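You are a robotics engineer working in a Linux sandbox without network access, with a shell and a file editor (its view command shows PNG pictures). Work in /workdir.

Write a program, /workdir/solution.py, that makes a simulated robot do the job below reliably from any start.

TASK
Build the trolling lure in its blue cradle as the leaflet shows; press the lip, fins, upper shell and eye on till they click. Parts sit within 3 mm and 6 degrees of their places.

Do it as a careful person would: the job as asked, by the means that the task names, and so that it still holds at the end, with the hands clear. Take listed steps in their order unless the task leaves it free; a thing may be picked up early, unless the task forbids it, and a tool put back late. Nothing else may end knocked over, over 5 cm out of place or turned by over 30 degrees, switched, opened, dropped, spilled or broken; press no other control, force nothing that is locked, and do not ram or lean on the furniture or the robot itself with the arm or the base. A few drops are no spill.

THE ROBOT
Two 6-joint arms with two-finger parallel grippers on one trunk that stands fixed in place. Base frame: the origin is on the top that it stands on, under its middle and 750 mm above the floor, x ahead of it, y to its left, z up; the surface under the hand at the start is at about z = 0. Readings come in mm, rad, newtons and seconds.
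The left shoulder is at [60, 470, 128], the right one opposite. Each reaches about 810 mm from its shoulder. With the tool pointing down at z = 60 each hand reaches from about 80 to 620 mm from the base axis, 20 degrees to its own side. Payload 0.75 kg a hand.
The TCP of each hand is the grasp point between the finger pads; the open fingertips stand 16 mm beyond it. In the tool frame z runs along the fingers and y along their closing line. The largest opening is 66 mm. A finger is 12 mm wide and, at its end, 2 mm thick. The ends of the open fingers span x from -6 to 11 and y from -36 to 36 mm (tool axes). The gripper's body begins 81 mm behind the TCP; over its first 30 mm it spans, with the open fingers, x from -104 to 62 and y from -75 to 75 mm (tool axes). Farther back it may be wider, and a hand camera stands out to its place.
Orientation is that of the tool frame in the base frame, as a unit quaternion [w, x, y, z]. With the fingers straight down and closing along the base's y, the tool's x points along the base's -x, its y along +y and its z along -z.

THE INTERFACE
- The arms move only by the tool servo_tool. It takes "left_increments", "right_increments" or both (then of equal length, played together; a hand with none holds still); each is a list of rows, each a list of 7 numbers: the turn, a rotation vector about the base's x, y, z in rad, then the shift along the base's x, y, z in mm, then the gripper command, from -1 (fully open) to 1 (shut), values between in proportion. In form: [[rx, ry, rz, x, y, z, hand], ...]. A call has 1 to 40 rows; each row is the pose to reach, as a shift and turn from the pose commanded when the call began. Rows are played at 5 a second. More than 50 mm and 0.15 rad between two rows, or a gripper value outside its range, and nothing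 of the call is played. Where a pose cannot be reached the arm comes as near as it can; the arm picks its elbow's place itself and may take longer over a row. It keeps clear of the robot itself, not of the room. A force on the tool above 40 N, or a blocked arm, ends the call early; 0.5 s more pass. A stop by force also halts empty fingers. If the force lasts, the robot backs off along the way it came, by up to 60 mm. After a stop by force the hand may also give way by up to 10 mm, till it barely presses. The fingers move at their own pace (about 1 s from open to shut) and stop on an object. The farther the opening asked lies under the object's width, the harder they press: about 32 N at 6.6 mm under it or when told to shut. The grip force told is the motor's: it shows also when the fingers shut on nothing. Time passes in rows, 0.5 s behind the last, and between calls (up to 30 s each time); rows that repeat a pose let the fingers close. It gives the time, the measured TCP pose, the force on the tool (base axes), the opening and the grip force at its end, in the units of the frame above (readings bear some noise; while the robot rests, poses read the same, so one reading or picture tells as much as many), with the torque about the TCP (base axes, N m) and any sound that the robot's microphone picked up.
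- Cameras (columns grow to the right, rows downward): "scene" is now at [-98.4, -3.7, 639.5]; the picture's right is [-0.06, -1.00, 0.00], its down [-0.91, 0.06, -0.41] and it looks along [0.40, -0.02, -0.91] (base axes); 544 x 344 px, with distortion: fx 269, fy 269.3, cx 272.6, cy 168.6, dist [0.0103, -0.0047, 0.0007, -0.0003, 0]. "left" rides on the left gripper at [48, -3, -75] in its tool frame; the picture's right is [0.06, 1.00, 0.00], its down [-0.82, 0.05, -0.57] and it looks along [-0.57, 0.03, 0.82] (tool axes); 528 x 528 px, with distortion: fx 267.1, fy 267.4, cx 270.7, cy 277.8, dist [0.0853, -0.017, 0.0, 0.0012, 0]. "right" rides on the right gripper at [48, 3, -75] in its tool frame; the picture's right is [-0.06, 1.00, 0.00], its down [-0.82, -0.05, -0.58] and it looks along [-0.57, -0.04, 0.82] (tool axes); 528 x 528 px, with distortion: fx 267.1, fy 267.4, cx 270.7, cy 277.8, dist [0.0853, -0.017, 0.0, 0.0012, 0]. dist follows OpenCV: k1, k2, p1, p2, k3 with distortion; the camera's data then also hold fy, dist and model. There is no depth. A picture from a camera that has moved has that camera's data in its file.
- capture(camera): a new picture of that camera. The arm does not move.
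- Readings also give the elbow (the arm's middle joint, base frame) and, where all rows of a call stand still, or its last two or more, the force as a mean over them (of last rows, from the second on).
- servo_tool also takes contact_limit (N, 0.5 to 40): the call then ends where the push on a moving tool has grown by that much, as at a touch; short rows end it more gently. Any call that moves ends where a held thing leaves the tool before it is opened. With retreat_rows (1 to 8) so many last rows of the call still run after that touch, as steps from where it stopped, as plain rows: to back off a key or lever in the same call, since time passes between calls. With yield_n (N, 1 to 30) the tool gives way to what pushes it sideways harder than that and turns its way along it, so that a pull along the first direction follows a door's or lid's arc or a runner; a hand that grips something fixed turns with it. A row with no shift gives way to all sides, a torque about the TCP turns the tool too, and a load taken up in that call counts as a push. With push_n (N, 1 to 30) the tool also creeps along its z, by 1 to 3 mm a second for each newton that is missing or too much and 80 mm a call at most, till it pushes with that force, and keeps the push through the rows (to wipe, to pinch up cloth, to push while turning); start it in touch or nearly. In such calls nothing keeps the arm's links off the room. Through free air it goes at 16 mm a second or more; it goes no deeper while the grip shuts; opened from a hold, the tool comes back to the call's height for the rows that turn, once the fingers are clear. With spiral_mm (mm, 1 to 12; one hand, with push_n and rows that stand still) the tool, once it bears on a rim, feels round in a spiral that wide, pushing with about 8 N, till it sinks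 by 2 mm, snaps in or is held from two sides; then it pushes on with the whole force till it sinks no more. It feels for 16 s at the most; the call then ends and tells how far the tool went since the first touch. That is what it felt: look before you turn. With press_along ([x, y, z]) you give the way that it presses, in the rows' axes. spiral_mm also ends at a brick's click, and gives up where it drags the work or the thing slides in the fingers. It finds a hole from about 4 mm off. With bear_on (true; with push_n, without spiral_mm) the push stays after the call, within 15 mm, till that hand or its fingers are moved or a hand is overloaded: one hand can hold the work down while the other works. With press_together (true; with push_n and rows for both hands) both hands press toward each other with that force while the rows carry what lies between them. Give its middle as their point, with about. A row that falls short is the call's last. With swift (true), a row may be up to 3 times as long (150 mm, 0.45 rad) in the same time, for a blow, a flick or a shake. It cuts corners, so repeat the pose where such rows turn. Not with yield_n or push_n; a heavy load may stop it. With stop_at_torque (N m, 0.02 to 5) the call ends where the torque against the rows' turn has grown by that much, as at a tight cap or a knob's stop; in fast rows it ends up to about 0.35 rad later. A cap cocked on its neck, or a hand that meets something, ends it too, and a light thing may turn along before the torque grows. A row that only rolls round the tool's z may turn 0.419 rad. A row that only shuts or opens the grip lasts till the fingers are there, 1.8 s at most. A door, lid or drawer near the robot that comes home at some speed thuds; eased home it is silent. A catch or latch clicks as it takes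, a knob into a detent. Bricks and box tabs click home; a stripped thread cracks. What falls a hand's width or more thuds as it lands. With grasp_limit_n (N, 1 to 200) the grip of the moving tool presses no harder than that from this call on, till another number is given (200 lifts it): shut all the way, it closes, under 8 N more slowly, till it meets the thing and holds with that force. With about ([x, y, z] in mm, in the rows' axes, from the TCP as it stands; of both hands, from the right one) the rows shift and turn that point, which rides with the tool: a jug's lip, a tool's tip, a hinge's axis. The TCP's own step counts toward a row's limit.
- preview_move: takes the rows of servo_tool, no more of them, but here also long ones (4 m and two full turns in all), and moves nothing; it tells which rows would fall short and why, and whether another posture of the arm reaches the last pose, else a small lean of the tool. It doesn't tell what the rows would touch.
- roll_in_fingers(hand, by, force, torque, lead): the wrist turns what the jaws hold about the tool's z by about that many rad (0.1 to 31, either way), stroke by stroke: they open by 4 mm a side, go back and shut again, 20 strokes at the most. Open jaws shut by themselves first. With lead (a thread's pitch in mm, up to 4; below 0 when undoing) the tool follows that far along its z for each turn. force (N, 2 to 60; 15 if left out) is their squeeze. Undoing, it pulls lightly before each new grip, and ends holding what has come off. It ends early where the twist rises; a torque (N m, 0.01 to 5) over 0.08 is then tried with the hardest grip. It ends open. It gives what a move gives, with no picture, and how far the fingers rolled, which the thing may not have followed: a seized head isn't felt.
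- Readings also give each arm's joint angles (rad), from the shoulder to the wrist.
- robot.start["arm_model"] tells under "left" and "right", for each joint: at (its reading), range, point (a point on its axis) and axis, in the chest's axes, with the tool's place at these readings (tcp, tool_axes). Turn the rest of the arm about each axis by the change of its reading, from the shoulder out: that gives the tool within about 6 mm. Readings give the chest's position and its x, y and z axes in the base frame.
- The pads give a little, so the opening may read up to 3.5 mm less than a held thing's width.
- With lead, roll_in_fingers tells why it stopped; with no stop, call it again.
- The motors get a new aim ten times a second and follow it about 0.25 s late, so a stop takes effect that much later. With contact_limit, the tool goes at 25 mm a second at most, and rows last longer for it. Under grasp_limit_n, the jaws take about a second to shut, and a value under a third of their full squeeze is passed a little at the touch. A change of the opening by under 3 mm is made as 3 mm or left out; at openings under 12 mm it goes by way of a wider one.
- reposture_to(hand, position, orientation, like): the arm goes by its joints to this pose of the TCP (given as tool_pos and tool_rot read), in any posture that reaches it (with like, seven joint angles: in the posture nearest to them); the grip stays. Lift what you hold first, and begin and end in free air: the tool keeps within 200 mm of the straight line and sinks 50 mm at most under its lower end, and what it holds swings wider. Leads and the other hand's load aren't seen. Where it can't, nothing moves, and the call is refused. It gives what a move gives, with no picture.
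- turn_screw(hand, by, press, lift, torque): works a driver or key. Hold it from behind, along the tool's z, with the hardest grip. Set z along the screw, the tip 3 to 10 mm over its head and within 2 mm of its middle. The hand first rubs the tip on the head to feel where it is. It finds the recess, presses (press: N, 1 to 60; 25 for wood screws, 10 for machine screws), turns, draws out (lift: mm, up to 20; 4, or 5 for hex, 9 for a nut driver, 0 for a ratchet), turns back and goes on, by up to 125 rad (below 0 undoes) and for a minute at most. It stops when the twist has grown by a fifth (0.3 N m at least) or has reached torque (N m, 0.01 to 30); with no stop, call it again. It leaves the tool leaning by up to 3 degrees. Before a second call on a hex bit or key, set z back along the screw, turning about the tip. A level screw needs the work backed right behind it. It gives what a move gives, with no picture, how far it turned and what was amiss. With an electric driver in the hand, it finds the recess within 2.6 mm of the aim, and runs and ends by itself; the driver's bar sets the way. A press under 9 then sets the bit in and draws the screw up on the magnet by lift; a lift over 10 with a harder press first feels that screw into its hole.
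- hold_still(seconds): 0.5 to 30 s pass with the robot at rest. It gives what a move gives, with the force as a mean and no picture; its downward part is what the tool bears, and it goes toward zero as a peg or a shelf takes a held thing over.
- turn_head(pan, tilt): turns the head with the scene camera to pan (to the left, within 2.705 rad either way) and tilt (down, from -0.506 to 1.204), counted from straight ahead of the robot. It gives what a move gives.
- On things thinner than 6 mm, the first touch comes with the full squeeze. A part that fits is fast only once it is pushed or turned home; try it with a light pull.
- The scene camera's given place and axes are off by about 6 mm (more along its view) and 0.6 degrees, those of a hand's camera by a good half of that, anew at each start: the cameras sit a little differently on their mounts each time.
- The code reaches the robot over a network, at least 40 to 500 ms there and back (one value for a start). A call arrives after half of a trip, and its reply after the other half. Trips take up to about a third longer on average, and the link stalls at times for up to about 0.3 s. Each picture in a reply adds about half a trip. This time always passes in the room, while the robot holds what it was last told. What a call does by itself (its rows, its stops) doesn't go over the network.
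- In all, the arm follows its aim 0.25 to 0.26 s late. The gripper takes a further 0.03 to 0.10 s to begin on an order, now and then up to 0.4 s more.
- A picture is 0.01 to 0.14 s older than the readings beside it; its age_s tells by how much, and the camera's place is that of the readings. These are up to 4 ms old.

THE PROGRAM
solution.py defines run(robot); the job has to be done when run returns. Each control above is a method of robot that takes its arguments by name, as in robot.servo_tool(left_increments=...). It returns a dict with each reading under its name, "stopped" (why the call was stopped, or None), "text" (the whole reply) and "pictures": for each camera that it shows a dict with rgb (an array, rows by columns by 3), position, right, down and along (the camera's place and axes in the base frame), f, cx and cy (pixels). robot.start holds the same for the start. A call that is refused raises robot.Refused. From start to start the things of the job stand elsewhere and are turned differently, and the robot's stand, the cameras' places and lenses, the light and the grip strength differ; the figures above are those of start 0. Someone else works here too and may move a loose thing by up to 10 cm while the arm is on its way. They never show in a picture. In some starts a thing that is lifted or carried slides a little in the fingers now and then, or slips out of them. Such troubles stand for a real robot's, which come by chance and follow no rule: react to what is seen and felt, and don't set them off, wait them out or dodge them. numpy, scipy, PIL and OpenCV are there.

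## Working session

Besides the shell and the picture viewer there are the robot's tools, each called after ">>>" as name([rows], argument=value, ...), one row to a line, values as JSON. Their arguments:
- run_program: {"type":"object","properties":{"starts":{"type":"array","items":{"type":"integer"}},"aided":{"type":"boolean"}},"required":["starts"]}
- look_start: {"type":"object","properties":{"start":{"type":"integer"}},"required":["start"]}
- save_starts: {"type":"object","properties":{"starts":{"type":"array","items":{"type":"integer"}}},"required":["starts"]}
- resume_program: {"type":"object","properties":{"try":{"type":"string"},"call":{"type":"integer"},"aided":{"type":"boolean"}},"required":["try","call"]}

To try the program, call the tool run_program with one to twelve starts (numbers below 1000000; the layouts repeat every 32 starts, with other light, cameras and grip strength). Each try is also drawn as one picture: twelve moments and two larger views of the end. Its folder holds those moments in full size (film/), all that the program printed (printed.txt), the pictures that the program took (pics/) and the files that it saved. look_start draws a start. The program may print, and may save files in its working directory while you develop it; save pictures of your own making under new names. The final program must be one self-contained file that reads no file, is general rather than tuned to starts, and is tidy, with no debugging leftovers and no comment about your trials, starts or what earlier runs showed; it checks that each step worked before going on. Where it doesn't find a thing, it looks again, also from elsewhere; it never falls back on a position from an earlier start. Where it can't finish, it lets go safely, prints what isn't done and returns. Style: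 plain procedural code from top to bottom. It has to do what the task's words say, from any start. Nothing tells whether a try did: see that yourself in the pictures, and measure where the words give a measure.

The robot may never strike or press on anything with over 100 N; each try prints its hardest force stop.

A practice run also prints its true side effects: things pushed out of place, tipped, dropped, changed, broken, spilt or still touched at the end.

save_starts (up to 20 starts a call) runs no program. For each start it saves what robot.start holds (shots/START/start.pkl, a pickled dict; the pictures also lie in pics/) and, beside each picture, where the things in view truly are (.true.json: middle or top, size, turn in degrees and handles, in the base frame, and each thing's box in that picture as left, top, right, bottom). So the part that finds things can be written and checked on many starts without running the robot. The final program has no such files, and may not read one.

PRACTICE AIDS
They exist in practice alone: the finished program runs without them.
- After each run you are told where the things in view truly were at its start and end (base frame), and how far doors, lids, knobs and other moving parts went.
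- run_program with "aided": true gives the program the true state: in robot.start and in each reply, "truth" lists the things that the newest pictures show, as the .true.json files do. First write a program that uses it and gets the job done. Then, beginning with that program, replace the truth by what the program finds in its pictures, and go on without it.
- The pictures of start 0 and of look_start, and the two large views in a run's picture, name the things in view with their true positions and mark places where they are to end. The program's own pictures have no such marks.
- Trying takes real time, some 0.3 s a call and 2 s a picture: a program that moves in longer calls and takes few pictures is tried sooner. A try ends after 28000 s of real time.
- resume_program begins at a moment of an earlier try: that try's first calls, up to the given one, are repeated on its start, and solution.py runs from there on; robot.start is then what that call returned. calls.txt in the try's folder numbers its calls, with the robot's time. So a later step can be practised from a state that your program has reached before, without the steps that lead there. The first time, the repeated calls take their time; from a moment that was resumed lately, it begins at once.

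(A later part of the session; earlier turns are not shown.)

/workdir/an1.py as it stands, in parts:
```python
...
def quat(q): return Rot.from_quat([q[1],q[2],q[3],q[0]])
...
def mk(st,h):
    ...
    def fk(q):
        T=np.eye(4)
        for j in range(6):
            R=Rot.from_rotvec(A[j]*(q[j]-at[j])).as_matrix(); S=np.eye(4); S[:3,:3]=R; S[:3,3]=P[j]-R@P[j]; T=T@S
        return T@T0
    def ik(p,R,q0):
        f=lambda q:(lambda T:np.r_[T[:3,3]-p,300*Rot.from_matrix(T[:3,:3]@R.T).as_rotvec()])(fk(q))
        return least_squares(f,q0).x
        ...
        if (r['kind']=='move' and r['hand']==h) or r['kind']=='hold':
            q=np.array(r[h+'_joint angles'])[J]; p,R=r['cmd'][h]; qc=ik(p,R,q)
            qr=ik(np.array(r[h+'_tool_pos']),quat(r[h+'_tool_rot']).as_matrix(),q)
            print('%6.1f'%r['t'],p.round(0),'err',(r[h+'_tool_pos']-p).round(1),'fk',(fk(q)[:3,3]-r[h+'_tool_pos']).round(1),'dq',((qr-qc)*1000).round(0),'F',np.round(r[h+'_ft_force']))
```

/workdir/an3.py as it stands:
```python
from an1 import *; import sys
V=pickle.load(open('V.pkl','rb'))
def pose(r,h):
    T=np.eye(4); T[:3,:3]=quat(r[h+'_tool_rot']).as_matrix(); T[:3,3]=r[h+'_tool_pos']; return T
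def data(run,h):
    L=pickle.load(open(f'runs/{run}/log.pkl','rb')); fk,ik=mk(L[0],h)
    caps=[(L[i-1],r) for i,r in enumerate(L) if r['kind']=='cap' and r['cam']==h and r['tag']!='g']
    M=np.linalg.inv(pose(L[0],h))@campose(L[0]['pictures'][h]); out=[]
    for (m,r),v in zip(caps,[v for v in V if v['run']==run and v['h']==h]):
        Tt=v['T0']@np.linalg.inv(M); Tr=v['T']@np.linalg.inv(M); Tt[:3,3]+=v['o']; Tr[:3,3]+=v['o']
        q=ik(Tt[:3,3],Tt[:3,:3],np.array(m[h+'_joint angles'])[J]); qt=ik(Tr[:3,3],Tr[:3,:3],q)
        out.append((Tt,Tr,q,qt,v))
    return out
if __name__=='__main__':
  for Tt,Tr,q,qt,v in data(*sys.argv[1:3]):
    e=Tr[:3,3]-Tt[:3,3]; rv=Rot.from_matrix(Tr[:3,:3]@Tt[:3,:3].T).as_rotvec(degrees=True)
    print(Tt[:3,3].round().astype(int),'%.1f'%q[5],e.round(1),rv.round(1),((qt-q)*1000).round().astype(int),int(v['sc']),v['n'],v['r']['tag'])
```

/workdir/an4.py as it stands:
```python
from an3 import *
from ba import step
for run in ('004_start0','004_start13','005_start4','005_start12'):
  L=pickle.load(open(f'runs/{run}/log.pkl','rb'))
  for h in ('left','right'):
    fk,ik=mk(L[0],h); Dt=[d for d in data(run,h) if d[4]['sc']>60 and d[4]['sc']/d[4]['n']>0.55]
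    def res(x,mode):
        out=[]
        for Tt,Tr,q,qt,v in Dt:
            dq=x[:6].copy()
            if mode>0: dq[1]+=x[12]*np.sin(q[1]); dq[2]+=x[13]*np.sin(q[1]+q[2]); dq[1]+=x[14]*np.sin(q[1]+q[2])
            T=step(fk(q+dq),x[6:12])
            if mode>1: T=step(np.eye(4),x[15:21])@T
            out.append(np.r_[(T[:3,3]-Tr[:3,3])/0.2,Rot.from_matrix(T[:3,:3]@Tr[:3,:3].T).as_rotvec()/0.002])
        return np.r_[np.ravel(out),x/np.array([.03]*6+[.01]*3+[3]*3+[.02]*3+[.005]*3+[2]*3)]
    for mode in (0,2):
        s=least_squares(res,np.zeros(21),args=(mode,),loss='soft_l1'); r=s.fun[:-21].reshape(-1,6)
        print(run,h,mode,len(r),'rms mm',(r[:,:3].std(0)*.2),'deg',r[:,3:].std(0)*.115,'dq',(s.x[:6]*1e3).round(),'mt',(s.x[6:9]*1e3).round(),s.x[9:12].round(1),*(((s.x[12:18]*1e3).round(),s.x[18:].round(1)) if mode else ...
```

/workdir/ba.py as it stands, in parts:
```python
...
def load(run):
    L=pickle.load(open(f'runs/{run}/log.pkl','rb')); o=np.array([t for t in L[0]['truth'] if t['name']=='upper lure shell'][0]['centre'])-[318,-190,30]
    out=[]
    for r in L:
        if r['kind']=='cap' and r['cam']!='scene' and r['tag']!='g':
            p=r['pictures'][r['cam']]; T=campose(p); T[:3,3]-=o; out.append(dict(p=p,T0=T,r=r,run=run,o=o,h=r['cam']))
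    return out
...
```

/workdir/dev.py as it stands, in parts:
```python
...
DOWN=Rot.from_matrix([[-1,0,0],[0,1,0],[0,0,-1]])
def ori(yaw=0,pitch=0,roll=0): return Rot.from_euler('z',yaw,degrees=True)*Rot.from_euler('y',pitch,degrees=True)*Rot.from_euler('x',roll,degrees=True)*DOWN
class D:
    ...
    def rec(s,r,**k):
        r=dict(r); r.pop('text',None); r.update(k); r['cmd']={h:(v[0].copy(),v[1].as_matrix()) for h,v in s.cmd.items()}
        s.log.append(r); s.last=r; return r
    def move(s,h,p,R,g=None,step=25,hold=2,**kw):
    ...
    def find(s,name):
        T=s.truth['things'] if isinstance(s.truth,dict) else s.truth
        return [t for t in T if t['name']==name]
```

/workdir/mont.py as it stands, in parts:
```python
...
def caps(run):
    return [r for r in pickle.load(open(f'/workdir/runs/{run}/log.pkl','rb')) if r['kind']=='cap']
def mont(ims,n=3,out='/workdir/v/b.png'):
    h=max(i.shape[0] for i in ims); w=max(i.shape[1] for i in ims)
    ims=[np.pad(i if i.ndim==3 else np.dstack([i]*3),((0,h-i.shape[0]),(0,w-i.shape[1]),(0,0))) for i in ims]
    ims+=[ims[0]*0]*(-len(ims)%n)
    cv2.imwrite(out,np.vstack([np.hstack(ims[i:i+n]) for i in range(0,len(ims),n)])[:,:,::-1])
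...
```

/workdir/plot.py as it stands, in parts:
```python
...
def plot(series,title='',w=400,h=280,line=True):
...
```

```bash
cd /workdir
cat > solution.py <<'EOF'
import sys,time; sys.path.insert(0,'/workdir')
from dev import *
from an1 import mk,J
def run(robot):
    d=D(robot); h='right'; fk,ik=mk(robot.start,h)
    o=np.array(d.find('lower lure shell')[0]['centre'])-[318,79,24]
    d.move('left',[220,380,250],ori())
    p=o+[147,-50,110]
    print(robot.preview_move(right_increments=[[0,0,0,0,0,-10,-1]])['text'])
    print(robot.preview_move(right_increments=[[0,0,0,-300,100,-100,-1],[0,0,3,0,0,0,-1],[0,0,0,900,0,0,-1]])['text'])
    r=robot.reposture_to(hand=h,position=list(p),orientation=[0,0,1,0]); print(r['text'][:60],r[h+'_tool_pos'],p)
    q0=ik(p,DOWN.as_matrix(),np.array(r[h+'_joint angles'])[J]); cur=[q0.copy()]
    def go(seq,tag=''):
        T0=fk(cur[0]); rows=[]
        for s in seq:
            T=fk(q0+np.array(s)*np.ones(6)/1000); rows.append([*Rot.from_matrix(T[:3,:3]@T0[:3,:3].T).as_rotvec(),*(T[:3,3]-T0[:3,3]),-1])
        cur[0]=q0+np.array(seq[-1])*np.ones(6)/1000
        r=robot.servo_tool(right_increments=rows); return rep(r,tag or np.round(np.mean(seq[-1])))
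    def rep(r,tag):
        qj=np.array(r[h+'_joint angles'])[J]; q=ik(np.array(r[h+'_tool_pos']),quat(r[h+'_tool_rot']).as_matrix(),qj); q=(q+qj)/2
        print('%.1f'%r['t'],tag,'q',((q-q0)*1000).round().astype(int),'e',((cur[0]-q)*1000).round().astype(int),np.round(r[h+'_ft_force']).astype(int)); return (q-q0)*1000
    rep(r,'rep'); go([-20,-40]); go([-10,20,40]); rep(robot.hold_still(seconds=1),'h1'); rep(robot.hold_still(seconds=3),'h3')
    for k in (42,44,46,48,38,28,18,8,-2,-12): q=go([k])
    q=go([q],'ctr')
    for a in (5,10,15,20,25,30,-10,-20,-30): q=go([q+a]*3+[q],f'pulse{a}'); q=go([q],'ctr') if a in (25,30,-30) else q
    q=go([40,40,-34,-34,29,29,-25,-25,22,22,-19,-19,16,16,-13,-13,10,10,-7,-7,4,4,-2,-2,0],'dither')
    r=robot.reposture_to(hand=h,position=list(p),orientation=[0,0,1,0]); cur[0]=q0; rep(r,'rep')
EOF
```

```text
(no output)
```

>>> run_program(starts=[4], aided=true)

```text
start 4: the program crashed; ended at 46 s after 32 calls; force stops 0; side effects: lure cradle is still touched; picture: runs/006_start4/film.png
truly, at the start (base frame, mm): lower lure shell middle [318.0, 129.0, 24.0], turned -90.0 degrees; lead ballast weight middle [300.0, 257.0, 21.0], turned 109.0 degrees; lead ballast weight middle [138.0, 299.0, 21.0], turned -150.0 degrees; brass ballast weight middle [197.0, 195.0, 20.0], turned 141.0 degrees; brass ballast weight middle [81.0, 162.0, 20.0], turned -64.0 degrees; rattle ball middle [270.0, 148.0, 16.0], turned -160.0 degrees; rattle ball middle [371.0, -59.0, 6.0], turned -145.0 degrees; hook swivel middle [240.0, 88.0, 23.0], turned -90.0 degrees; hook swivel middle [240.0, 26.0, 23.0], turned -90.0 degrees; hook swivel middle [240.0, -36.0, 23.0], turned -90.0 degrees; diving lip middle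 [246.0, -133.0, 31.0], turned -130.0 degrees; tail fin middle [137.0, -259.0, 14.0], turned -82.0 degrees; back fin middle [237.0, -316.0, 9.0], turned -174.0 degrees; belly fin middle [66.0, -97.0, 9.0], turned -144.0 degrees; upper lure shell middle [318.0, -140.0, 30.0], turned -90.0 degrees; lure eye middle [308.0, -289.0, 17.0], turned -43.0 degrees
truly, at the end (base frame, mm): lower lure shell middle [318.0, 129.0, 24.0], turned -90.0 degrees; lead ballast weight middle [300.0, 257.0, 21.0], turned 109.0 degrees; lead ballast weight middle [138.0, 299.0, 21.0], turned -150.0 degrees; brass ballast weight middle [197.0, 195.0, 20.0], turned 141.0 degrees; brass ballast weight middle [81.0, 162.0, 20.0], turned -64.0 degrees; rattle ball middle [270.0, 148.0, 16.0], turned -160.0 degrees; rattle ball middle [371.0, -59.0, 6.0], turned -145.0 degrees; hook swivel middle [240.0, 88.0, 23.0], turned -90.0 degrees; hook swivel middle [240.0, 26.0, 23.0], turned -90.0 degrees; hook swivel middle [240.0, -36.0, 23.0], turned -90.0 degrees; diving lip middle [246.0, -133.0, 31.0], turned -130.0 degrees; tail fin middle [137.0, -259.0, 14.0], turned -82.0 degrees; back fin middle [237.0, -316.0, 9.0], turned -174.0 degrees; belly fin middle [66.0, -97.0, 9.0], turned -144.0 degrees; upper lure shell middle [318.0, -140.0, 30.0], turned -90.0 degrees; lure eye middle [308.0, -289.0, 17.0], turned -43.0 degrees

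14.6 h3 q [40 56 25 37 44 43] e [  0 -16  15   3  -4  -3] [ 0 -2  1]
15.7 42.0 q [41 57 24 42 47 42] e [  1 -15  18   0  -5   0] [0 1 1]
16.9 44.0 q [41 57 33 43 46 42] e [  3 -13  11   1  -2   2] [0 2 2]
18.0 46.0 q [45 58 34 43 48 46] e [  1 -12  12   3  -2   0] [0 0 1]
19.1 48.0 q [45 57 44 49 46 46] e [ 3 -9  4 -1  2  2] [-1  1  1]
20.2 38.0 q [41 58 46 38 39 43] e [ -3 -20  -8   0  -1  -5] [0 1 0]
21.3 28.0 q [32 58 35 32 36 29] e [ -4 -30  -7  -4  -8  -1] [ 0 -4  0]
22.4 18.0 q [23 58 30 20 22 24] e [ -5 -40 -12  -2  -4  -6] [ 1 -1 -2]
23.5 8.0 q [ 9 50 24  9 14 12] e [ -1 -42 -16  -1  -6  -4] [ 0 -1 -2]
24.6 -2.0 q [ 0 37 16  2  3 -3] e [ -2 -39 -18  -4  -5   1] [ 0  0 -3]
25.8 -12.0 q [ -6  31  -2 -11  -1  -6] e [ -6 -43 -10  -1 -11  -6] [ 0  1 -2]
27.0 ctr q [ -5  41  -2 -11   3  -4] e [ -1 -10   1   0  -4  -2] [-1 -6 -1]
28.7 pulse5 q [ -2  55  -4 -10   7  -2] e [ -3 -14   1  -2  -5  -2] [0 0 0]
30.4 pulse10 q [ 0 79 -3 -3 15 -1] e [ -2 -24  -1  -6  -8  -1] [ 0 -2 -1]
32.1 pulse15 q [-1 98  6  0 28 -3] e [  2 -19  -9  -4 -13   2] [ 0 -3 -1]
33.8 pulse20 q [  0 119  19   0  33   0] e [ -2 -21 -13   0  -5  -2] [-1 -3 -1]
35.5 pulse25 q [  5 133  18   9  41  -6] e [ -5 -14   1  -9  -8   6] [-2 -1 10]
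36.7 ctr q [  6 133  20   7  37  -6] e [ 0  1 -2  2  4 -1] [-1  0 10]
38.4 pulse30 q [  8 129  25  14  46 -10] e [-2  3 -5 -7 -9  4] [-4 -8  9]
39.5 ctr q [  7 131  23  13  46 -14] e [ 0 -2  2  0  0  5] [-1 -3  9]
41.2 pulse-10 q [  5 131  23   9  41 -19] e [2 0 0 4 5 5] [2 0 7]
42.9 pulse-20 q [ -3 133  18  -3  28 -18] e [ 8 -3  5 12 13 -1] [ 4  6 12]
44.6 pulse-30 q [-14 134  16 -16  12 -12] e [11  0  2 13 15 -6] [4 0 9]
45.7 ctr q [-14 134  15 -13  15 -12] e [ 0  0  1 -3 -3  0] [-1 -3  8]
Traceback (most recent call last):
  File "solution.py", line 26, in run
    q=go([40,40,-34,-34,29,29,-25,-25,22,22,-19,-19,16,16,-13,-13,10,10,-7,-7,4,4,-2,-2,0],'dither')
  File "solution.py", line 18, in go
    r=robot.servo_tool(right_increments=rows); return rep(r,tag or np.round(np.mean(seq[-1])))
Refused: row 1 steps farther than a row can; nothing moved
```

```bash
cd /workdir; head -20 runs/006_start4/printed.txt | cut -c1-400
```

```text
every row is in reach
right hand would fall short: row 3 (row 3: joint 5 at its end (1 is at the shoulder); short by 805.0 mm and 2.67 rad; no clear posture reaches the last pose from here)
t: 5.9
left_tool_pos: [221.8, 381.3, 256.7]
left_tool_rot: [ [148.6, -0.8, 109.2] [147.   0. 110.]
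5.9 rep q [-3  2 -1 -3  4  0] e [ 3 -2  1  3 -4  0] [0 0 1]
7.2 -40.0 q [-35   2 -17 -37 -39 -38] e [ -5 -42 -23  -3  -1  -2] [ 1  0 -2]
8.7 40.0 q [39 52 21 37 40 35] e [  1 -12  19   3   0   5] [0 1 1]
10.6 h1 q [40 55 22 37 41 35] e [  0 -15  18   3  -1   5] [0 1 2]
14.6 h3 q [40 56 25 37 44 43] e [  0 -16  15   3  -4  -3] [ 0 -2  1]
15.7 42.0 q [41 57 24 42 47 42] e [  1 -15  18   0  -5   0] [0 1 1]
16.9 44.0 q [41 57 33 43 46 42] e [  3 -13  11   1  -2   2] [0 2 2]
18.0 46.0 q [45 58 34 43 48 46] e [  1 -12  12   3  -2   0] [0 0 1]
19.1 48.0 q [45 57 44 49 46 46] e [ 3 -9  4 -1  2  2] [-1  1  1]
20.2 38.0 q [41 58 46 38 39 43] e [ -3 -20  -8   0  -1  -5] [0 1 0]
21.3 28.0 q [32 58 35 32 36 29] e [ -4 -30  -7  -4  -8  -1] [ 0 -4  0]
22.4 18.0 q [23 58 30 20 22 24] e [ -5 -40 -12  -2  -4  -6] [ 1 -1 -2]
23.5 8.0 q [ 9 50 24  9 14 12] e [ -1 -42 -16  -1  -6  -4] [ 0 -1 -2]
24.6 -2.0 q [ 0 37 16  2  3 -3] e [ -2 -39 -18  -4  -5   1] [ 0  0 -3]
25.8 -12.0 q [ -6  31  -2 -11  -1  -6] e [ -6 -43 -10  -1 -11  -6] [ 0  1 -2]
```

```bash
cd /workdir
cat > solution.py <<'EOF'
import sys,time; sys.path.insert(0,'/workdir')
from dev import *
from an1 import mk,J
def run(robot):
    d=D(robot); H=('left','right'); K={h:mk(robot.start,h) for h in H}; q0={}; cur={}; log=[]
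    for h,y in zip(H,(130,-130)):
        p=np.array([220,y,150.]); r=d.move(h,p,ori()); q0[h]=K[h][1](p,DOWN.as_matrix(),np.array(r[h+'_joint angles'])[J]); cur[h]=np.zeros(6)
    def go(seq,tag):
        A={}
        for h in H:
            fk=K[h][0]; T0=fk(q0[h]+cur[h]/1000); rows=[]
            for s in seq[h]:
                T=fk(q0[h]+np.array(s)*np.ones(6)/1000); rows.append([*Rot.from_matrix(T[:3,:3]@T0[:3,:3].T).as_rotvec(),*(T[:3,3]-T0[:3,3]),-1])
            cur[h]=np.array(seq[h][-1])*np.ones(6); A[h+'_increments']=rows
        r=robot.servo_tool(**A); Q={}
        for h in H:
            qj=np.array(r[h+'_joint angles'])[J]; fk=K[h][0]
            from scipy.optimize import least_squares
            Q[h]=(least_squares(lambda q:np.r_[(fk(q)[:3,3]-r[h+'_tool_pos'])/0.1,(q-qj)/0.001],qj).x-q0[h])*1000
        log.append(dict(tag=tag,seq=seq,q=Q,r={k:v for k,v in r.items() if k not in('truth','text')},q0=q0)); return Q
    both=lambda s:{h:s for h in H}
    go(both([-20,-40]),'a')
    for k in list(range(-40,41,2))+list(range(38,-41,-2)): Q=go(both([k]),'ramp')
    E={h:[] for h in H}
    for k in (-10,20,50,20,-10,-40)*2:
        Q=go(both([k,k]),'step')
        if k in (50,-40):
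            for h in H: E[h].append(k-Q[h])
    c={h:np.mean(E[h],0) for h in H}; b={h:np.mean(E[h][::2],0)-c[h] for h in H}; print(c,b)
    for n in (1,3,10):
        for a in (0.6,0.8,1.0,1.2,1.5):
            for s in (1,1,-1,-1):
                Q=go({h:[Q[h]+c[h]+s*a*np.maximum(b[h],5)]*n+[Q[h]+c[h]] for h in H},('pulse',n,a,s))
    pickle.dump((log,c,b),open('id.pkl','wb'))
EOF
cat > an5.py <<'EOF'
import pickle,sys,numpy as np; from plot import *; from mont import mont
np.set_printoptions(precision=1,suppress=True,linewidth=170)
ims=[]
for run in sys.argv[1:]:
    log,c,b=pickle.load(open(f'runs/{run}/id.pkl','rb'))
    for h in ('left','right'):
        R=[l for l in log if l['tag']=='ramp']; x=np.array([l['seq'][h][-1] for l in R]); q=np.array([l['q'][h] for l in R])
        ims.append(plot([(x,x-q[:,j]) for j in (0,3,4)],f'{run} {h} e vs cmd j0,3,4')); ims.append(plot([(x,q[:,j]) for j in (1,2)],'q vs cmd j1,j2'))
        for j in (1,2):
            S=[]
            for n in (1,3,10):
                P=[(l['tag'][2]*l['tag'][3]*max(b[h][j],5),l['q'][h][j]-log[i-1]['q'][h][j]) for i,l in enumerate(log) if l['tag'][0]=='pulse' and l['tag'][1]==n]; S.append(np.array(P).T)
            ims.append(plot(S,f'j{j} move vs pulse n=1,3,10',line=False))
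mont(ims,4)
EOF
```

```text
(no output)
```

>>> run_program(starts=[4,13], aided=true)

```text
start 4: the program ran to its end; ended at 241 s after 156 calls; force stops 0; side effects: none; picture: runs/007_start4/film.png
truly, at the start (base frame, mm): lower lure shell middle [318.0, 129.0, 24.0], turned -90.0 degrees; lead ballast weight middle [300.0, 257.0, 21.0], turned 109.0 degrees; lead ballast weight middle [138.0, 299.0, 21.0], turned -150.0 degrees; brass ballast weight middle [197.0, 195.0, 20.0], turned 141.0 degrees; brass ballast weight middle [81.0, 162.0, 20.0], turned -64.0 degrees; rattle ball middle [270.0, 148.0, 16.0], turned -160.0 degrees; rattle ball middle [371.0, -59.0, 6.0], turned -145.0 degrees; hook swivel middle [240.0, 88.0, 23.0], turned -90.0 degrees; hook swivel middle [240.0, 26.0, 23.0], turned -90.0 degrees; hook swivel middle [240.0, -36.0, 23.0], turned -90.0 degrees; diving lip middle [246.0, -133.0, 31.0], turned -130.0 degrees; tail fin middle [137.0, -259.0, 14.0], turned -82.0 degrees; back fin middle [237.0, -316.0, 9.0], turned -174.0 degrees; belly fin middle [66.0, -97.0, 9.0], turned -144.0 degrees; upper lure shell middle [318.0, -140.0, 30.0], turned -90.0 degrees; lure eye middle [308.0, -289.0, 17.0], turned -43.0 degrees
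truly, at the end (base frame, mm): lower lure shell middle [318.0, 129.0, 24.0], turned -90.0 degrees; lead ballast weight middle [300.0, 257.0, 21.0], turned 109.0 degrees; lead ballast weight middle [138.0, 299.0, 21.0], turned -150.0 degrees; brass ballast weight middle [197.0, 195.0, 20.0], turned 141.0 degrees; brass ballast weight middle [81.0, 162.0, 20.0], turned -64.0 degrees; rattle ball middle [270.0, 148.0, 16.0], turned -160.0 degrees; rattle ball middle [371.0, -59.0, 6.0], turned -145.0 degrees; hook swivel middle [240.0, 88.0, 23.0], turned -90.0 degrees; hook swivel middle [240.0, 26.0, 23.0], turned -90.0 degrees; hook swivel middle [240.0, -36.0, 23.0], turned -90.0 degrees; diving lip middle [246.0, -133.0, 31.0], turned -130.0 degrees; tail fin middle [137.0, -259.0, 14.0], turned -82.0 degrees; back fin middle [237.0, -316.0, 9.0], turned -174.0 degrees; belly fin middle [66.0, -97.0, 9.0], turned -144.0 degrees; upper lure shell middle [318.0, -140.0, 30.0], turned -90.0 degrees; lure eye middle [308.0, -289.0, 17.0], turned -43.0 degrees
{'left': array([-3.93,  4.5 , -6.68,  4.27, -0.6 , -3.19]), 'right': array([ -4.01,   9.59, -10.22,   6.5 ,  -1.04,  -5.41])} {'left': array([ 2.43, 17.66,  6.26,  2.36,  3.89,  0.  ]), 'right': array([ 2.6 , 19.48,  2.23,  5.18,  7.52,  2.25])}

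start 13: the program ran to its end; ended at 247 s after 156 calls; force stops 0; side effects: none; picture: runs/007_start13/film.png
truly, at the start (base frame, mm): lower lure shell middle [368.0, 129.0, 24.0], turned -90.0 degrees; lead ballast weight middle [314.0, 237.0, 21.0], turned -151.0 degrees; lead ballast weight middle [270.0, 250.0, 21.0], turned 74.0 degrees; brass ballast weight middle [272.0, 307.0, 20.0], turned -163.0 degrees; brass ballast weight middle [210.0, 319.0, 10.0], turned 164.0 degrees; rattle ball middle [275.0, 131.0, 16.0], turned -91.0 degrees; rattle ball middle [259.0, 44.0, 16.0], turned -151.0 degrees; hook swivel middle [290.0, 88.0, 23.0], turned -90.0 degrees; hook swivel middle [290.0, 26.0, 23.0], turned -90.0 degrees; hook swivel middle [290.0, -36.0, 23.0], turned -90.0 degrees; diving lip middle [278.0, -87.0, 12.0], turned 9.0 degrees; tail fin middle [163.0, -257.0, 24.0], turned -90.0 degrees; back fin middle [238.0, -261.0, 24.0], turned -90.0 degrees; belly fin middle [175.0, -176.0, 14.0], turned -66.0 degrees; upper lure shell middle [368.0, -140.0, 30.0], turned -90.0 degrees; lure eye middle [267.0, -349.0, 7.0], turned -123.0 degrees
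truly, at the end (base frame, mm): lower lure shell middle [368.0, 129.0, 24.0], turned -90.0 degrees; lead ballast weight middle [314.0, 237.0, 21.0], turned -151.0 degrees; lead ballast weight middle [270.0, 250.0, 21.0], turned 74.0 degrees; brass ballast weight middle [272.0, 307.0, 20.0], turned -163.0 degrees; brass ballast weight middle [210.0, 319.0, 10.0], turned 164.0 degrees; rattle ball middle [275.0, 131.0, 16.0], turned -91.0 degrees; rattle ball middle [259.0, 44.0, 16.0], turned -151.0 degrees; hook swivel middle [290.0, 88.0, 23.0], turned -90.0 degrees; hook swivel middle [290.0, 26.0, 23.0], turned -90.0 degrees; hook swivel middle [290.0, -36.0, 23.0], turned -90.0 degrees; diving lip middle [278.0, -87.0, 12.0], turned 9.0 degrees; tail fin middle [163.0, -257.0, 24.0], turned -90.0 degrees; back fin middle [238.0, -261.0, 24.0], turned -90.0 degrees; belly fin middle [175.0, -176.0, 14.0], turned -66.0 degrees; upper lure shell middle [368.0, -140.0, 30.0], turned -90.0 degrees; lure eye middle [267.0, -349.0, 7.0], turned -123.0 degrees
{'left': array([-1.88,  1.85, -8.74,  4.68,  1.18, -3.19]), 'right': array([-4.09,  2.3 , -4.  ,  6.14, -3.06, -6.46])} {'left': array([ 1.99, 20.1 ,  3.52,  2.11,  5.85,  0.5 ]), 'right': array([ 1.32, 20.01,  7.66,  3.4 ,  4.53,  1.  ])}
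```

```bash
cd /workdir; python3 an5.py 007_start4 007_start13
```

```text
(no output)
```

View /workdir/v/b.png

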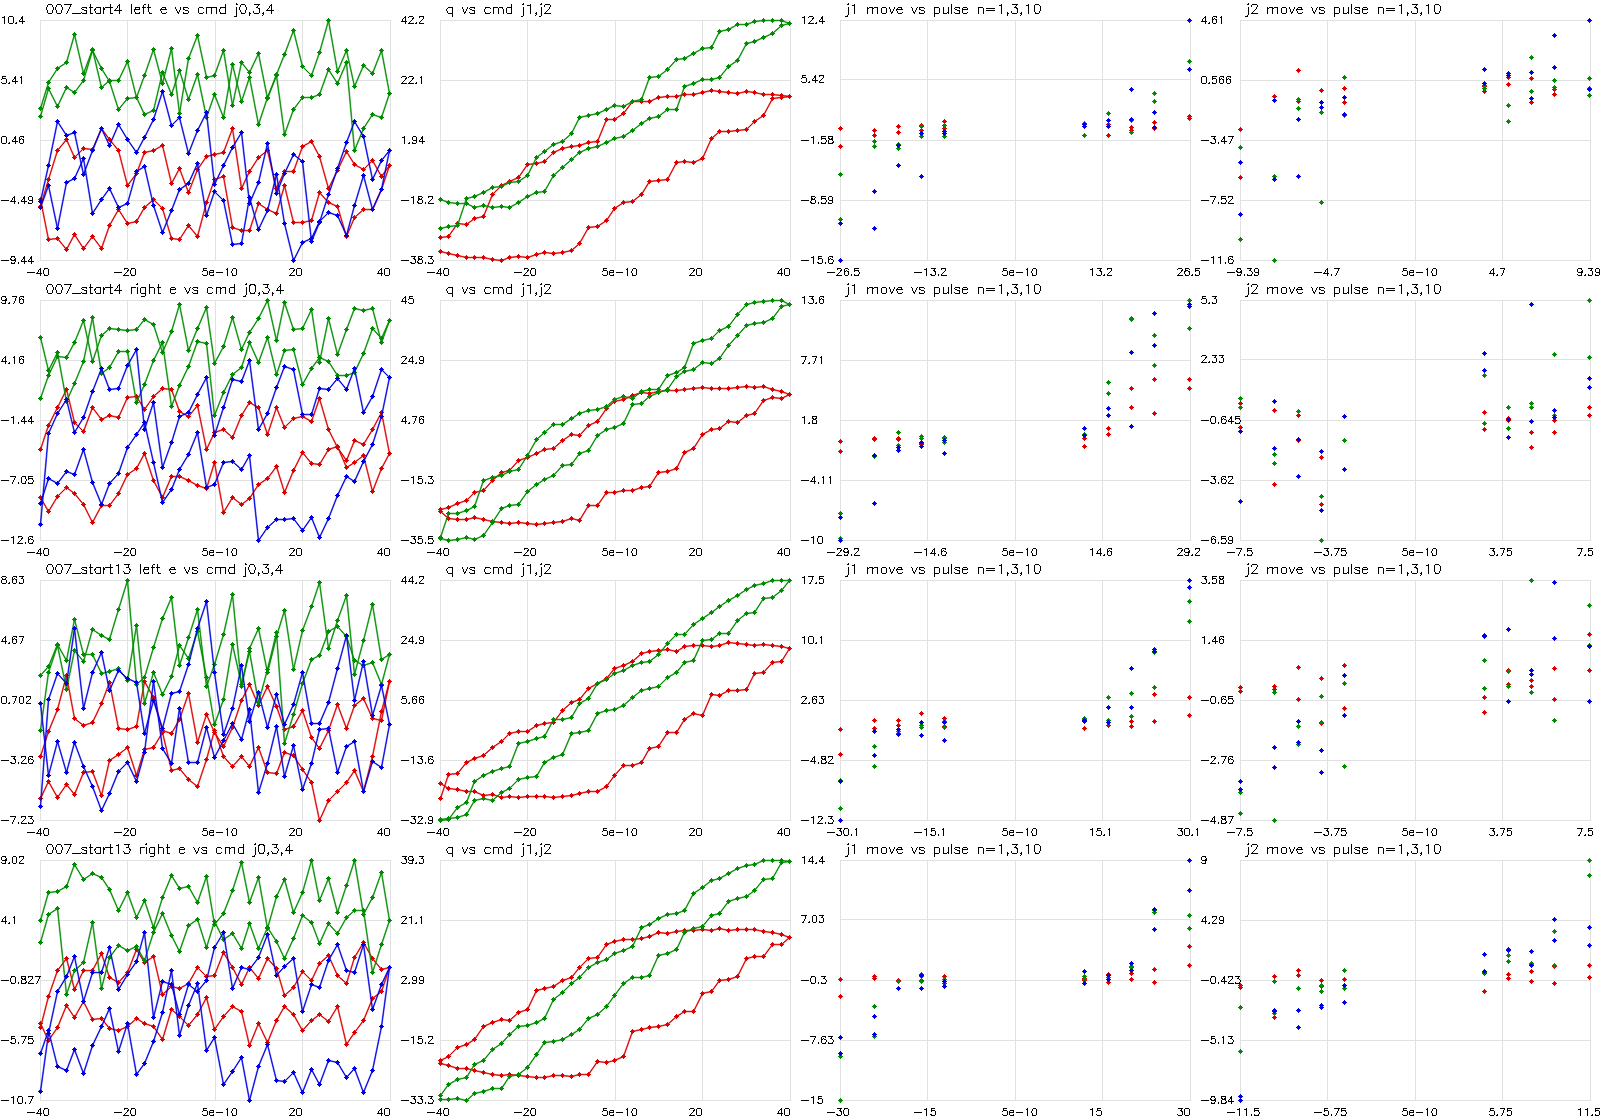

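```bash
cd /workdir; cat > an6.py <<'EOF'
from an1 import *; from plot import *; from mont import mont
ims=[]
for run in ('007_start4','007_start13'):
    log,c,b=pickle.load(open(f'runs/{run}/id.pkl','rb')); st=pickle.load(open('shots/'+run.split('start')[1]+'/start.pkl','rb'))
    for h in ('left','right'):
        fk,ik=mk(st,h); E=[];TA=[];Q=[]
        for l in log:
            q=l['q0'][h]+l['q'][h]/1000; T=fk(q)
            Jm=np.array([np.r_[(fk(q+1e-5*e)[:3,3]-T[:3,3])/1e3,Rot.from_matrix(fk(q+1e-5*e)[:3,:3]@T[:3,:3].T).as_rotvec()]/1e-5 for e in np.eye(6)])
            TA.append(Jm@np.r_[l['r'][h+'_ft_force'],l['r'][h+'_wrist_torque']]); E.append(np.array(l['seq'][h][-1])*np.ones(6)-l['q'][h]); Q.append(l['q'][h])
        E=np.array(E);TA=np.array(TA);Q=np.array(Q)
        f=[np.polyfit(E[:,j],TA[:,j],1) for j in range(6)]
        print(run,h,'k',np.array([a[0]*1000 for a in f]),'ctr',np.array([-a[1]/a[0] for a in f]),'res Nm',np.array([np.std(TA[:,j]-np.polyval(f[j],E[:,j])) for j in range(6)]))
        if h=='left':
            for j in (0,1,2,4): ims.append(plot([(E[1:82,j],TA[1:82,j]),(E[94:,j],TA[94:,j])],f'j{j} tau vs e',line=False))
            for j in (0,1,2,4): ims.append(plot([(Q[1:82,j],TA[1:82,j])],f'j{j} tau vs q'))
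mont(ims,4)
EOF
python3 an6.py
```

```text
007_start4 left k [-17.84 -40.67 -71.29 -14.81 -34.29  -2.36] ctr [-4.26  9.8  -6.44  4.31 -4.23 -3.34] res Nm [0.19 0.29 0.56 0.11 0.24 0.02]
007_start4 right k [ -6.27 -33.77 -87.34 -15.27 -28.82  -2.58] ctr [-3.93 12.86 -5.65  5.84 -2.1  -6.71] res Nm [0.19 0.31 0.52 0.1  0.26 0.02]
007_start13 left k [-12.1  -32.26 -64.88 -14.27 -27.54  -2.7 ] ctr [-0.75  4.7  -7.35  4.63 -1.89 -3.  ] res Nm [0.2  0.25 0.44 0.11 0.24 0.02]
007_start13 right k [ -23.05  -37.83 -105.96  -16.2   -46.74   -2.24] ctr [-1.94  7.43 -3.28  5.49 -4.55 -4.11] res Nm [0.2  0.29 0.41 0.11 0.22 0.02]
```

View /workdir/v/b.png

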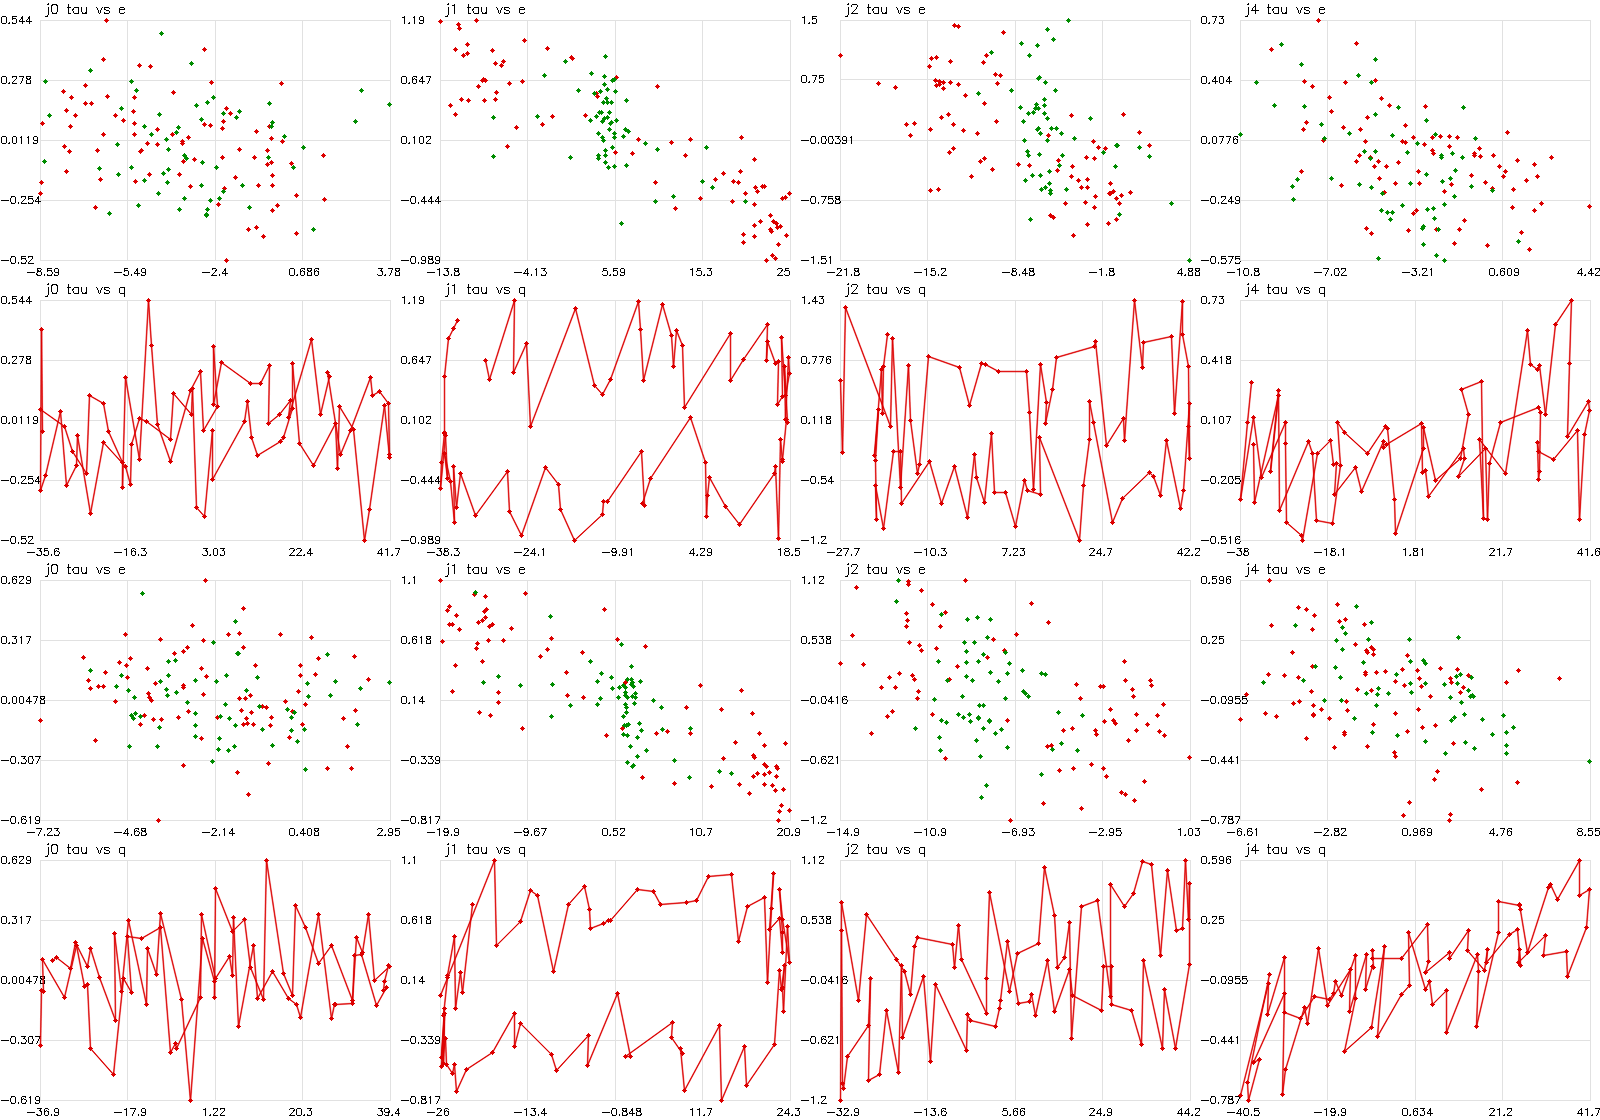

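```bash
cd /workdir
cat > solution.py <<'EOF'
import sys,time; sys.path.insert(0,'/workdir')
from dev import *
def run(robot):
    d=D(robot); h='right'
    d.move(h,[220,-130,150.],ori()); d.rec(robot.hold_still(seconds=20))
    def rep(r,tag): print(tag,r[h+'_tool_pos'],(np.array(r[h+'_joint angles'])[[0,1,3,4,5,6]]*1000).round().astype(int)%100,r[h+'_ft_force'],r[h+'_wrist_torque'])
    for i in range(5): rep(robot.hold_still(seconds=1),'hold')
    for i in range(6): rep(robot.servo_tool(right_increments=[[0,0,0,0,0,0,-1]]),'zero')
    for i in range(8): rep(robot.servo_tool(right_increments=[[0,0,0,0,0,0.01,-1]]),'tiny')
    for i in range(6): rep(robot.servo_tool(right_increments=[[0,0,0,0,0,0.5,-1],[0,0,0,0,0,0,-1]]),'back')
    for i in range(4): rep(robot.hold_still(seconds=1),'hold')
EOF
```

```text
(no output)
```

>>> run_program(starts=[4])

```text
start 4: the program ran to its end; ended at 64 s after 31 calls; force stops 0; side effects: none; picture: runs/008_start4/film.png
truly, at the start (base frame, mm): lower lure shell middle [318.0, 129.0, 24.0], turned -90.0 degrees; lead ballast weight middle [300.0, 257.0, 21.0], turned 109.0 degrees; lead ballast weight middle [138.0, 299.0, 21.0], turned -150.0 degrees; brass ballast weight middle [197.0, 195.0, 20.0], turned 141.0 degrees; brass ballast weight middle [81.0, 162.0, 20.0], turned -64.0 degrees; rattle ball middle [270.0, 148.0, 16.0], turned -160.0 degrees; rattle ball middle [371.0, -59.0, 6.0], turned -145.0 degrees; hook swivel middle [240.0, 88.0, 23.0], turned -90.0 degrees; hook swivel middle [240.0, 26.0, 23.0], turned -90.0 degrees; hook swivel middle [240.0, -36.0, 23.0], turned -90.0 degrees; diving lip middle [246.0, -133.0, 31.0], turned -130.0 degrees; tail fin middle [137.0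, -259.0, 14.0], turned -82.0 degrees; back fin middle [237.0, -316.0, 9.0], turned -174.0 degrees; belly fin middle [66.0, -97.0, 9.0], turned -144.0 degrees; upper lure shell middle [318.0, -140.0, 30.0], turned -90.0 degrees; lure eye middle [308.0, -289.0, 17.0], turned -43.0 degrees
truly, at the end (base frame, mm): lower lure shell middle [318.0, 129.0, 24.0], turned -90.0 degrees; lead ballast weight middle [300.0, 257.0, 21.0], turned 109.0 degrees; lead ballast weight middle [138.0, 299.0, 21.0], turned -150.0 degrees; brass ballast weight middle [197.0, 195.0, 20.0], turned 141.0 degrees; brass ballast weight middle [81.0, 162.0, 20.0], turned -64.0 degrees; rattle ball middle [270.0, 148.0, 16.0], turned -160.0 degrees; rattle ball middle [371.0, -59.0, 6.0], turned -145.0 degrees; hook swivel middle [240.0, 88.0, 23.0], turned -90.0 degrees; hook swivel middle [240.0, 26.0, 23.0], turned -90.0 degrees; hook swivel middle [240.0, -36.0, 23.0], turned -90.0 degrees; diving lip middle [246.0, -133.0, 31.0], turned -130.0 degrees; tail fin middle [137.0, -259.0, 14.0], turned -82.0 degrees; back fin middle [237.0, -316.0, 9.0], turned -174.0 degrees; belly fin middle [66.0, -97.0, 9.0], turned -144.0 degrees; upper lure shell middle [318.0, -140.0, 30.0], turned -90.0 degrees; lure eye middle [308.0, -289.0, 17.0], turned -43.0 degrees
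hold [219.8, -131.6, 147.3] [33 91 31 95 33 36] [0.7, 1.7, -0.3] [-0.02, 0.04, 0.01]
hold [219.8, -131.6, 147.4] [33 89 31 95 33 36] [0.8, 2.4, -0.6] [-0.04, 0.03, 0.0]
hold [219.8, -131.6, 147.6] [33 89 31 95 33 36] [1.7, 1.0, 0.5] [0.0, 0.06, -0.04]
hold [219.7, -131.7, 147.7] [33 89 31 95 33 36] [0.4, 1.3, 0.1] [-0.01, 0.03, 0.03]
hold [219.7, -131.7, 147.8] [33 87 31 95 33 36] [1.5, 0.9, -1.3] [-0.01, 0.04, 0.01]
zero [219.7, -131.7, 147.9] [33 87 31 95 33 36] [0.2, 1.4, -1.2] [-0.02, 0.01, 0.0]
zero [219.6, -131.7, 148.0] [33 87 31 95 33 36] [0.7, 0.9, 0.4] [-0.02, 0.02, 0.02]
zero [219.6, -131.7, 148.1] [33 87 31 95 33 36] [0.8, 1.3, -0.8] [-0.03, 0.03, 0.03]
zero [219.6, -131.7, 148.2] [33 87 31 95 33 36] [1.5, 1.2, -0.2] [-0.01, 0.01, -0.02]
zero [219.6, -131.6, 148.5] [33 87 31 95 33 36] [1.1, 1.3, -0.3] [-0.03, -0.01, 0.03]
zero [219.6, -131.6, 148.6] [33 87 31 95 33 36] [0.9, 1.6, -0.4] [0.03, -0.01, 0.02]
tiny [219.6, -131.6, 148.7] [33 86 31 95 33 36] [0.4, 1.1, -1.8] [-0.03, -0.01, -0.03]
tiny [219.6, -131.6, 148.7] [33 86 31 95 33 36] [1.1, 0.9, -0.5] [0.01, -0.02, 0.01]
tiny [219.6, -131.6, 148.8] [33 86 31 95 33 36] [0.1, 0.8, -0.5] [-0.04, 0.02, 0.0]
tiny [219.6, -131.6, 148.9] [33 86 31 95 33 36] [0.1, 0.6, -0.2] [0.05, -0.01, -0.01]
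tiny [219.6, -131.6, 149.0] [33 86 31 95 33 36] [1.4, 0.8, -0.1] [0.0, 0.02, 0.0]
tiny [219.8, -131.7, 149.0] [33 86 31 95 33 36] [0.2, 0.8, 0.2] [0.01, 0.03, 0.0]
tiny [219.8, -131.7, 149.0] [33 86 31 95 33 36] [-0.5, 0.9, -0.2] [0.02, 0.03, 0.02]
tiny [219.8, -131.7, 149.1] [33 86 31 95 33 36] [0.8, 0.3, -0.4] [-0.02, -0.02, 0.03]
back [219.7, -131.6, 149.2] [33 84 31 95 33 38] [0.4, 0.7, -0.6] [0.01, -0.01, 0.02]
back [219.6, -131.5, 149.4] [33 84 31 95 33 38] [0.4, 0.4, -1.4] [0.08, -0.01, 0.02]
back [219.6, -131.5, 149.5] [33 84 31 95 33 38] [2.3, 1.9, 1.1] [-0.02, 0.03, -0.03]
back [219.5, -131.6, 149.5] [34 84 31 95 33 38] [0.9, 1.6, -1.0] [-0.01, 0.0, 0.04]
back [218.7, -131.2, 149.6] [36 84 31 95 33 40] [0.4, 1.8, 0.0] [-0.02, 0.03, -0.02]
back [218.6, -131.2, 149.6] [36 84 33 95 33 40] [1.1, 0.9, 0.2] [0.04, 0.0, 0.03]
hold [218.6, -131.2, 149.8] [36 84 33 95 33 40] [0.1, 0.3, -0.2] [0.03, -0.03, -0.03]
hold [218.7, -131.2, 149.9] [36 82 31 95 33 40] [0.4, 0.6, 0.0] [-0.01, -0.01, 0.03]
hold [218.7, -131.2, 150.0] [36 82 31 95 33 40] [-0.2, 0.2, -0.9] [0.0, 0.01, -0.01]
hold [218.7, -131.2, 150.1] [36 82 31 95 33 40] [0.2, -0.5, -0.2] [0.02, -0.01, 0.04]
```

```bash
cd /workdir; cat > solution.py <<'EOF'
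import sys,time; sys.path.insert(0,'/workdir')
from dev import *
def run(robot):
    d=D(robot); H=('left','right')
    d.move('left',[220,130,150.],ori()); d.move('right',[220,-130,150.],ori()); d.rec(robot.hold_still(seconds=20))
    sg=1
    for s,n,hold in ((0.02,5,0),(0.05,5,0),(0.1,5,0),(0.2,5,0),(0.5,1,0),(0.5,5,0),(0.5,5,4),(2,1,0),(2,2,4)):
        X=[];F=[];Q=[]
        for i in range(12):
            rows=[[0,0,0,0,0,sg*s*min(k+1,n),-1] for k in range(n+hold)]
            r=robot.servo_tool(left_increments=rows,right_increments=rows)
            X.append([r[h+'_tool_pos'] for h in H]); F.append([r[h+'_ft_force'] for h in H]); Q.append([r[h+'_joint angles'] for h in H])
        X=np.array(X); Q=np.array(Q)*1000; sg=-sg
        print(s,n,hold,'dpos',np.diff(X,axis=0).std(0).mean(0),'dF',np.diff(F,axis=0).std(0).mean(0),'dq',np.diff(Q,axis=0).std(0).mean(0)[[0,1,3,4,5,6]],'x',X[:,1,0]-220)
EOF
```

```text
(no output)
```

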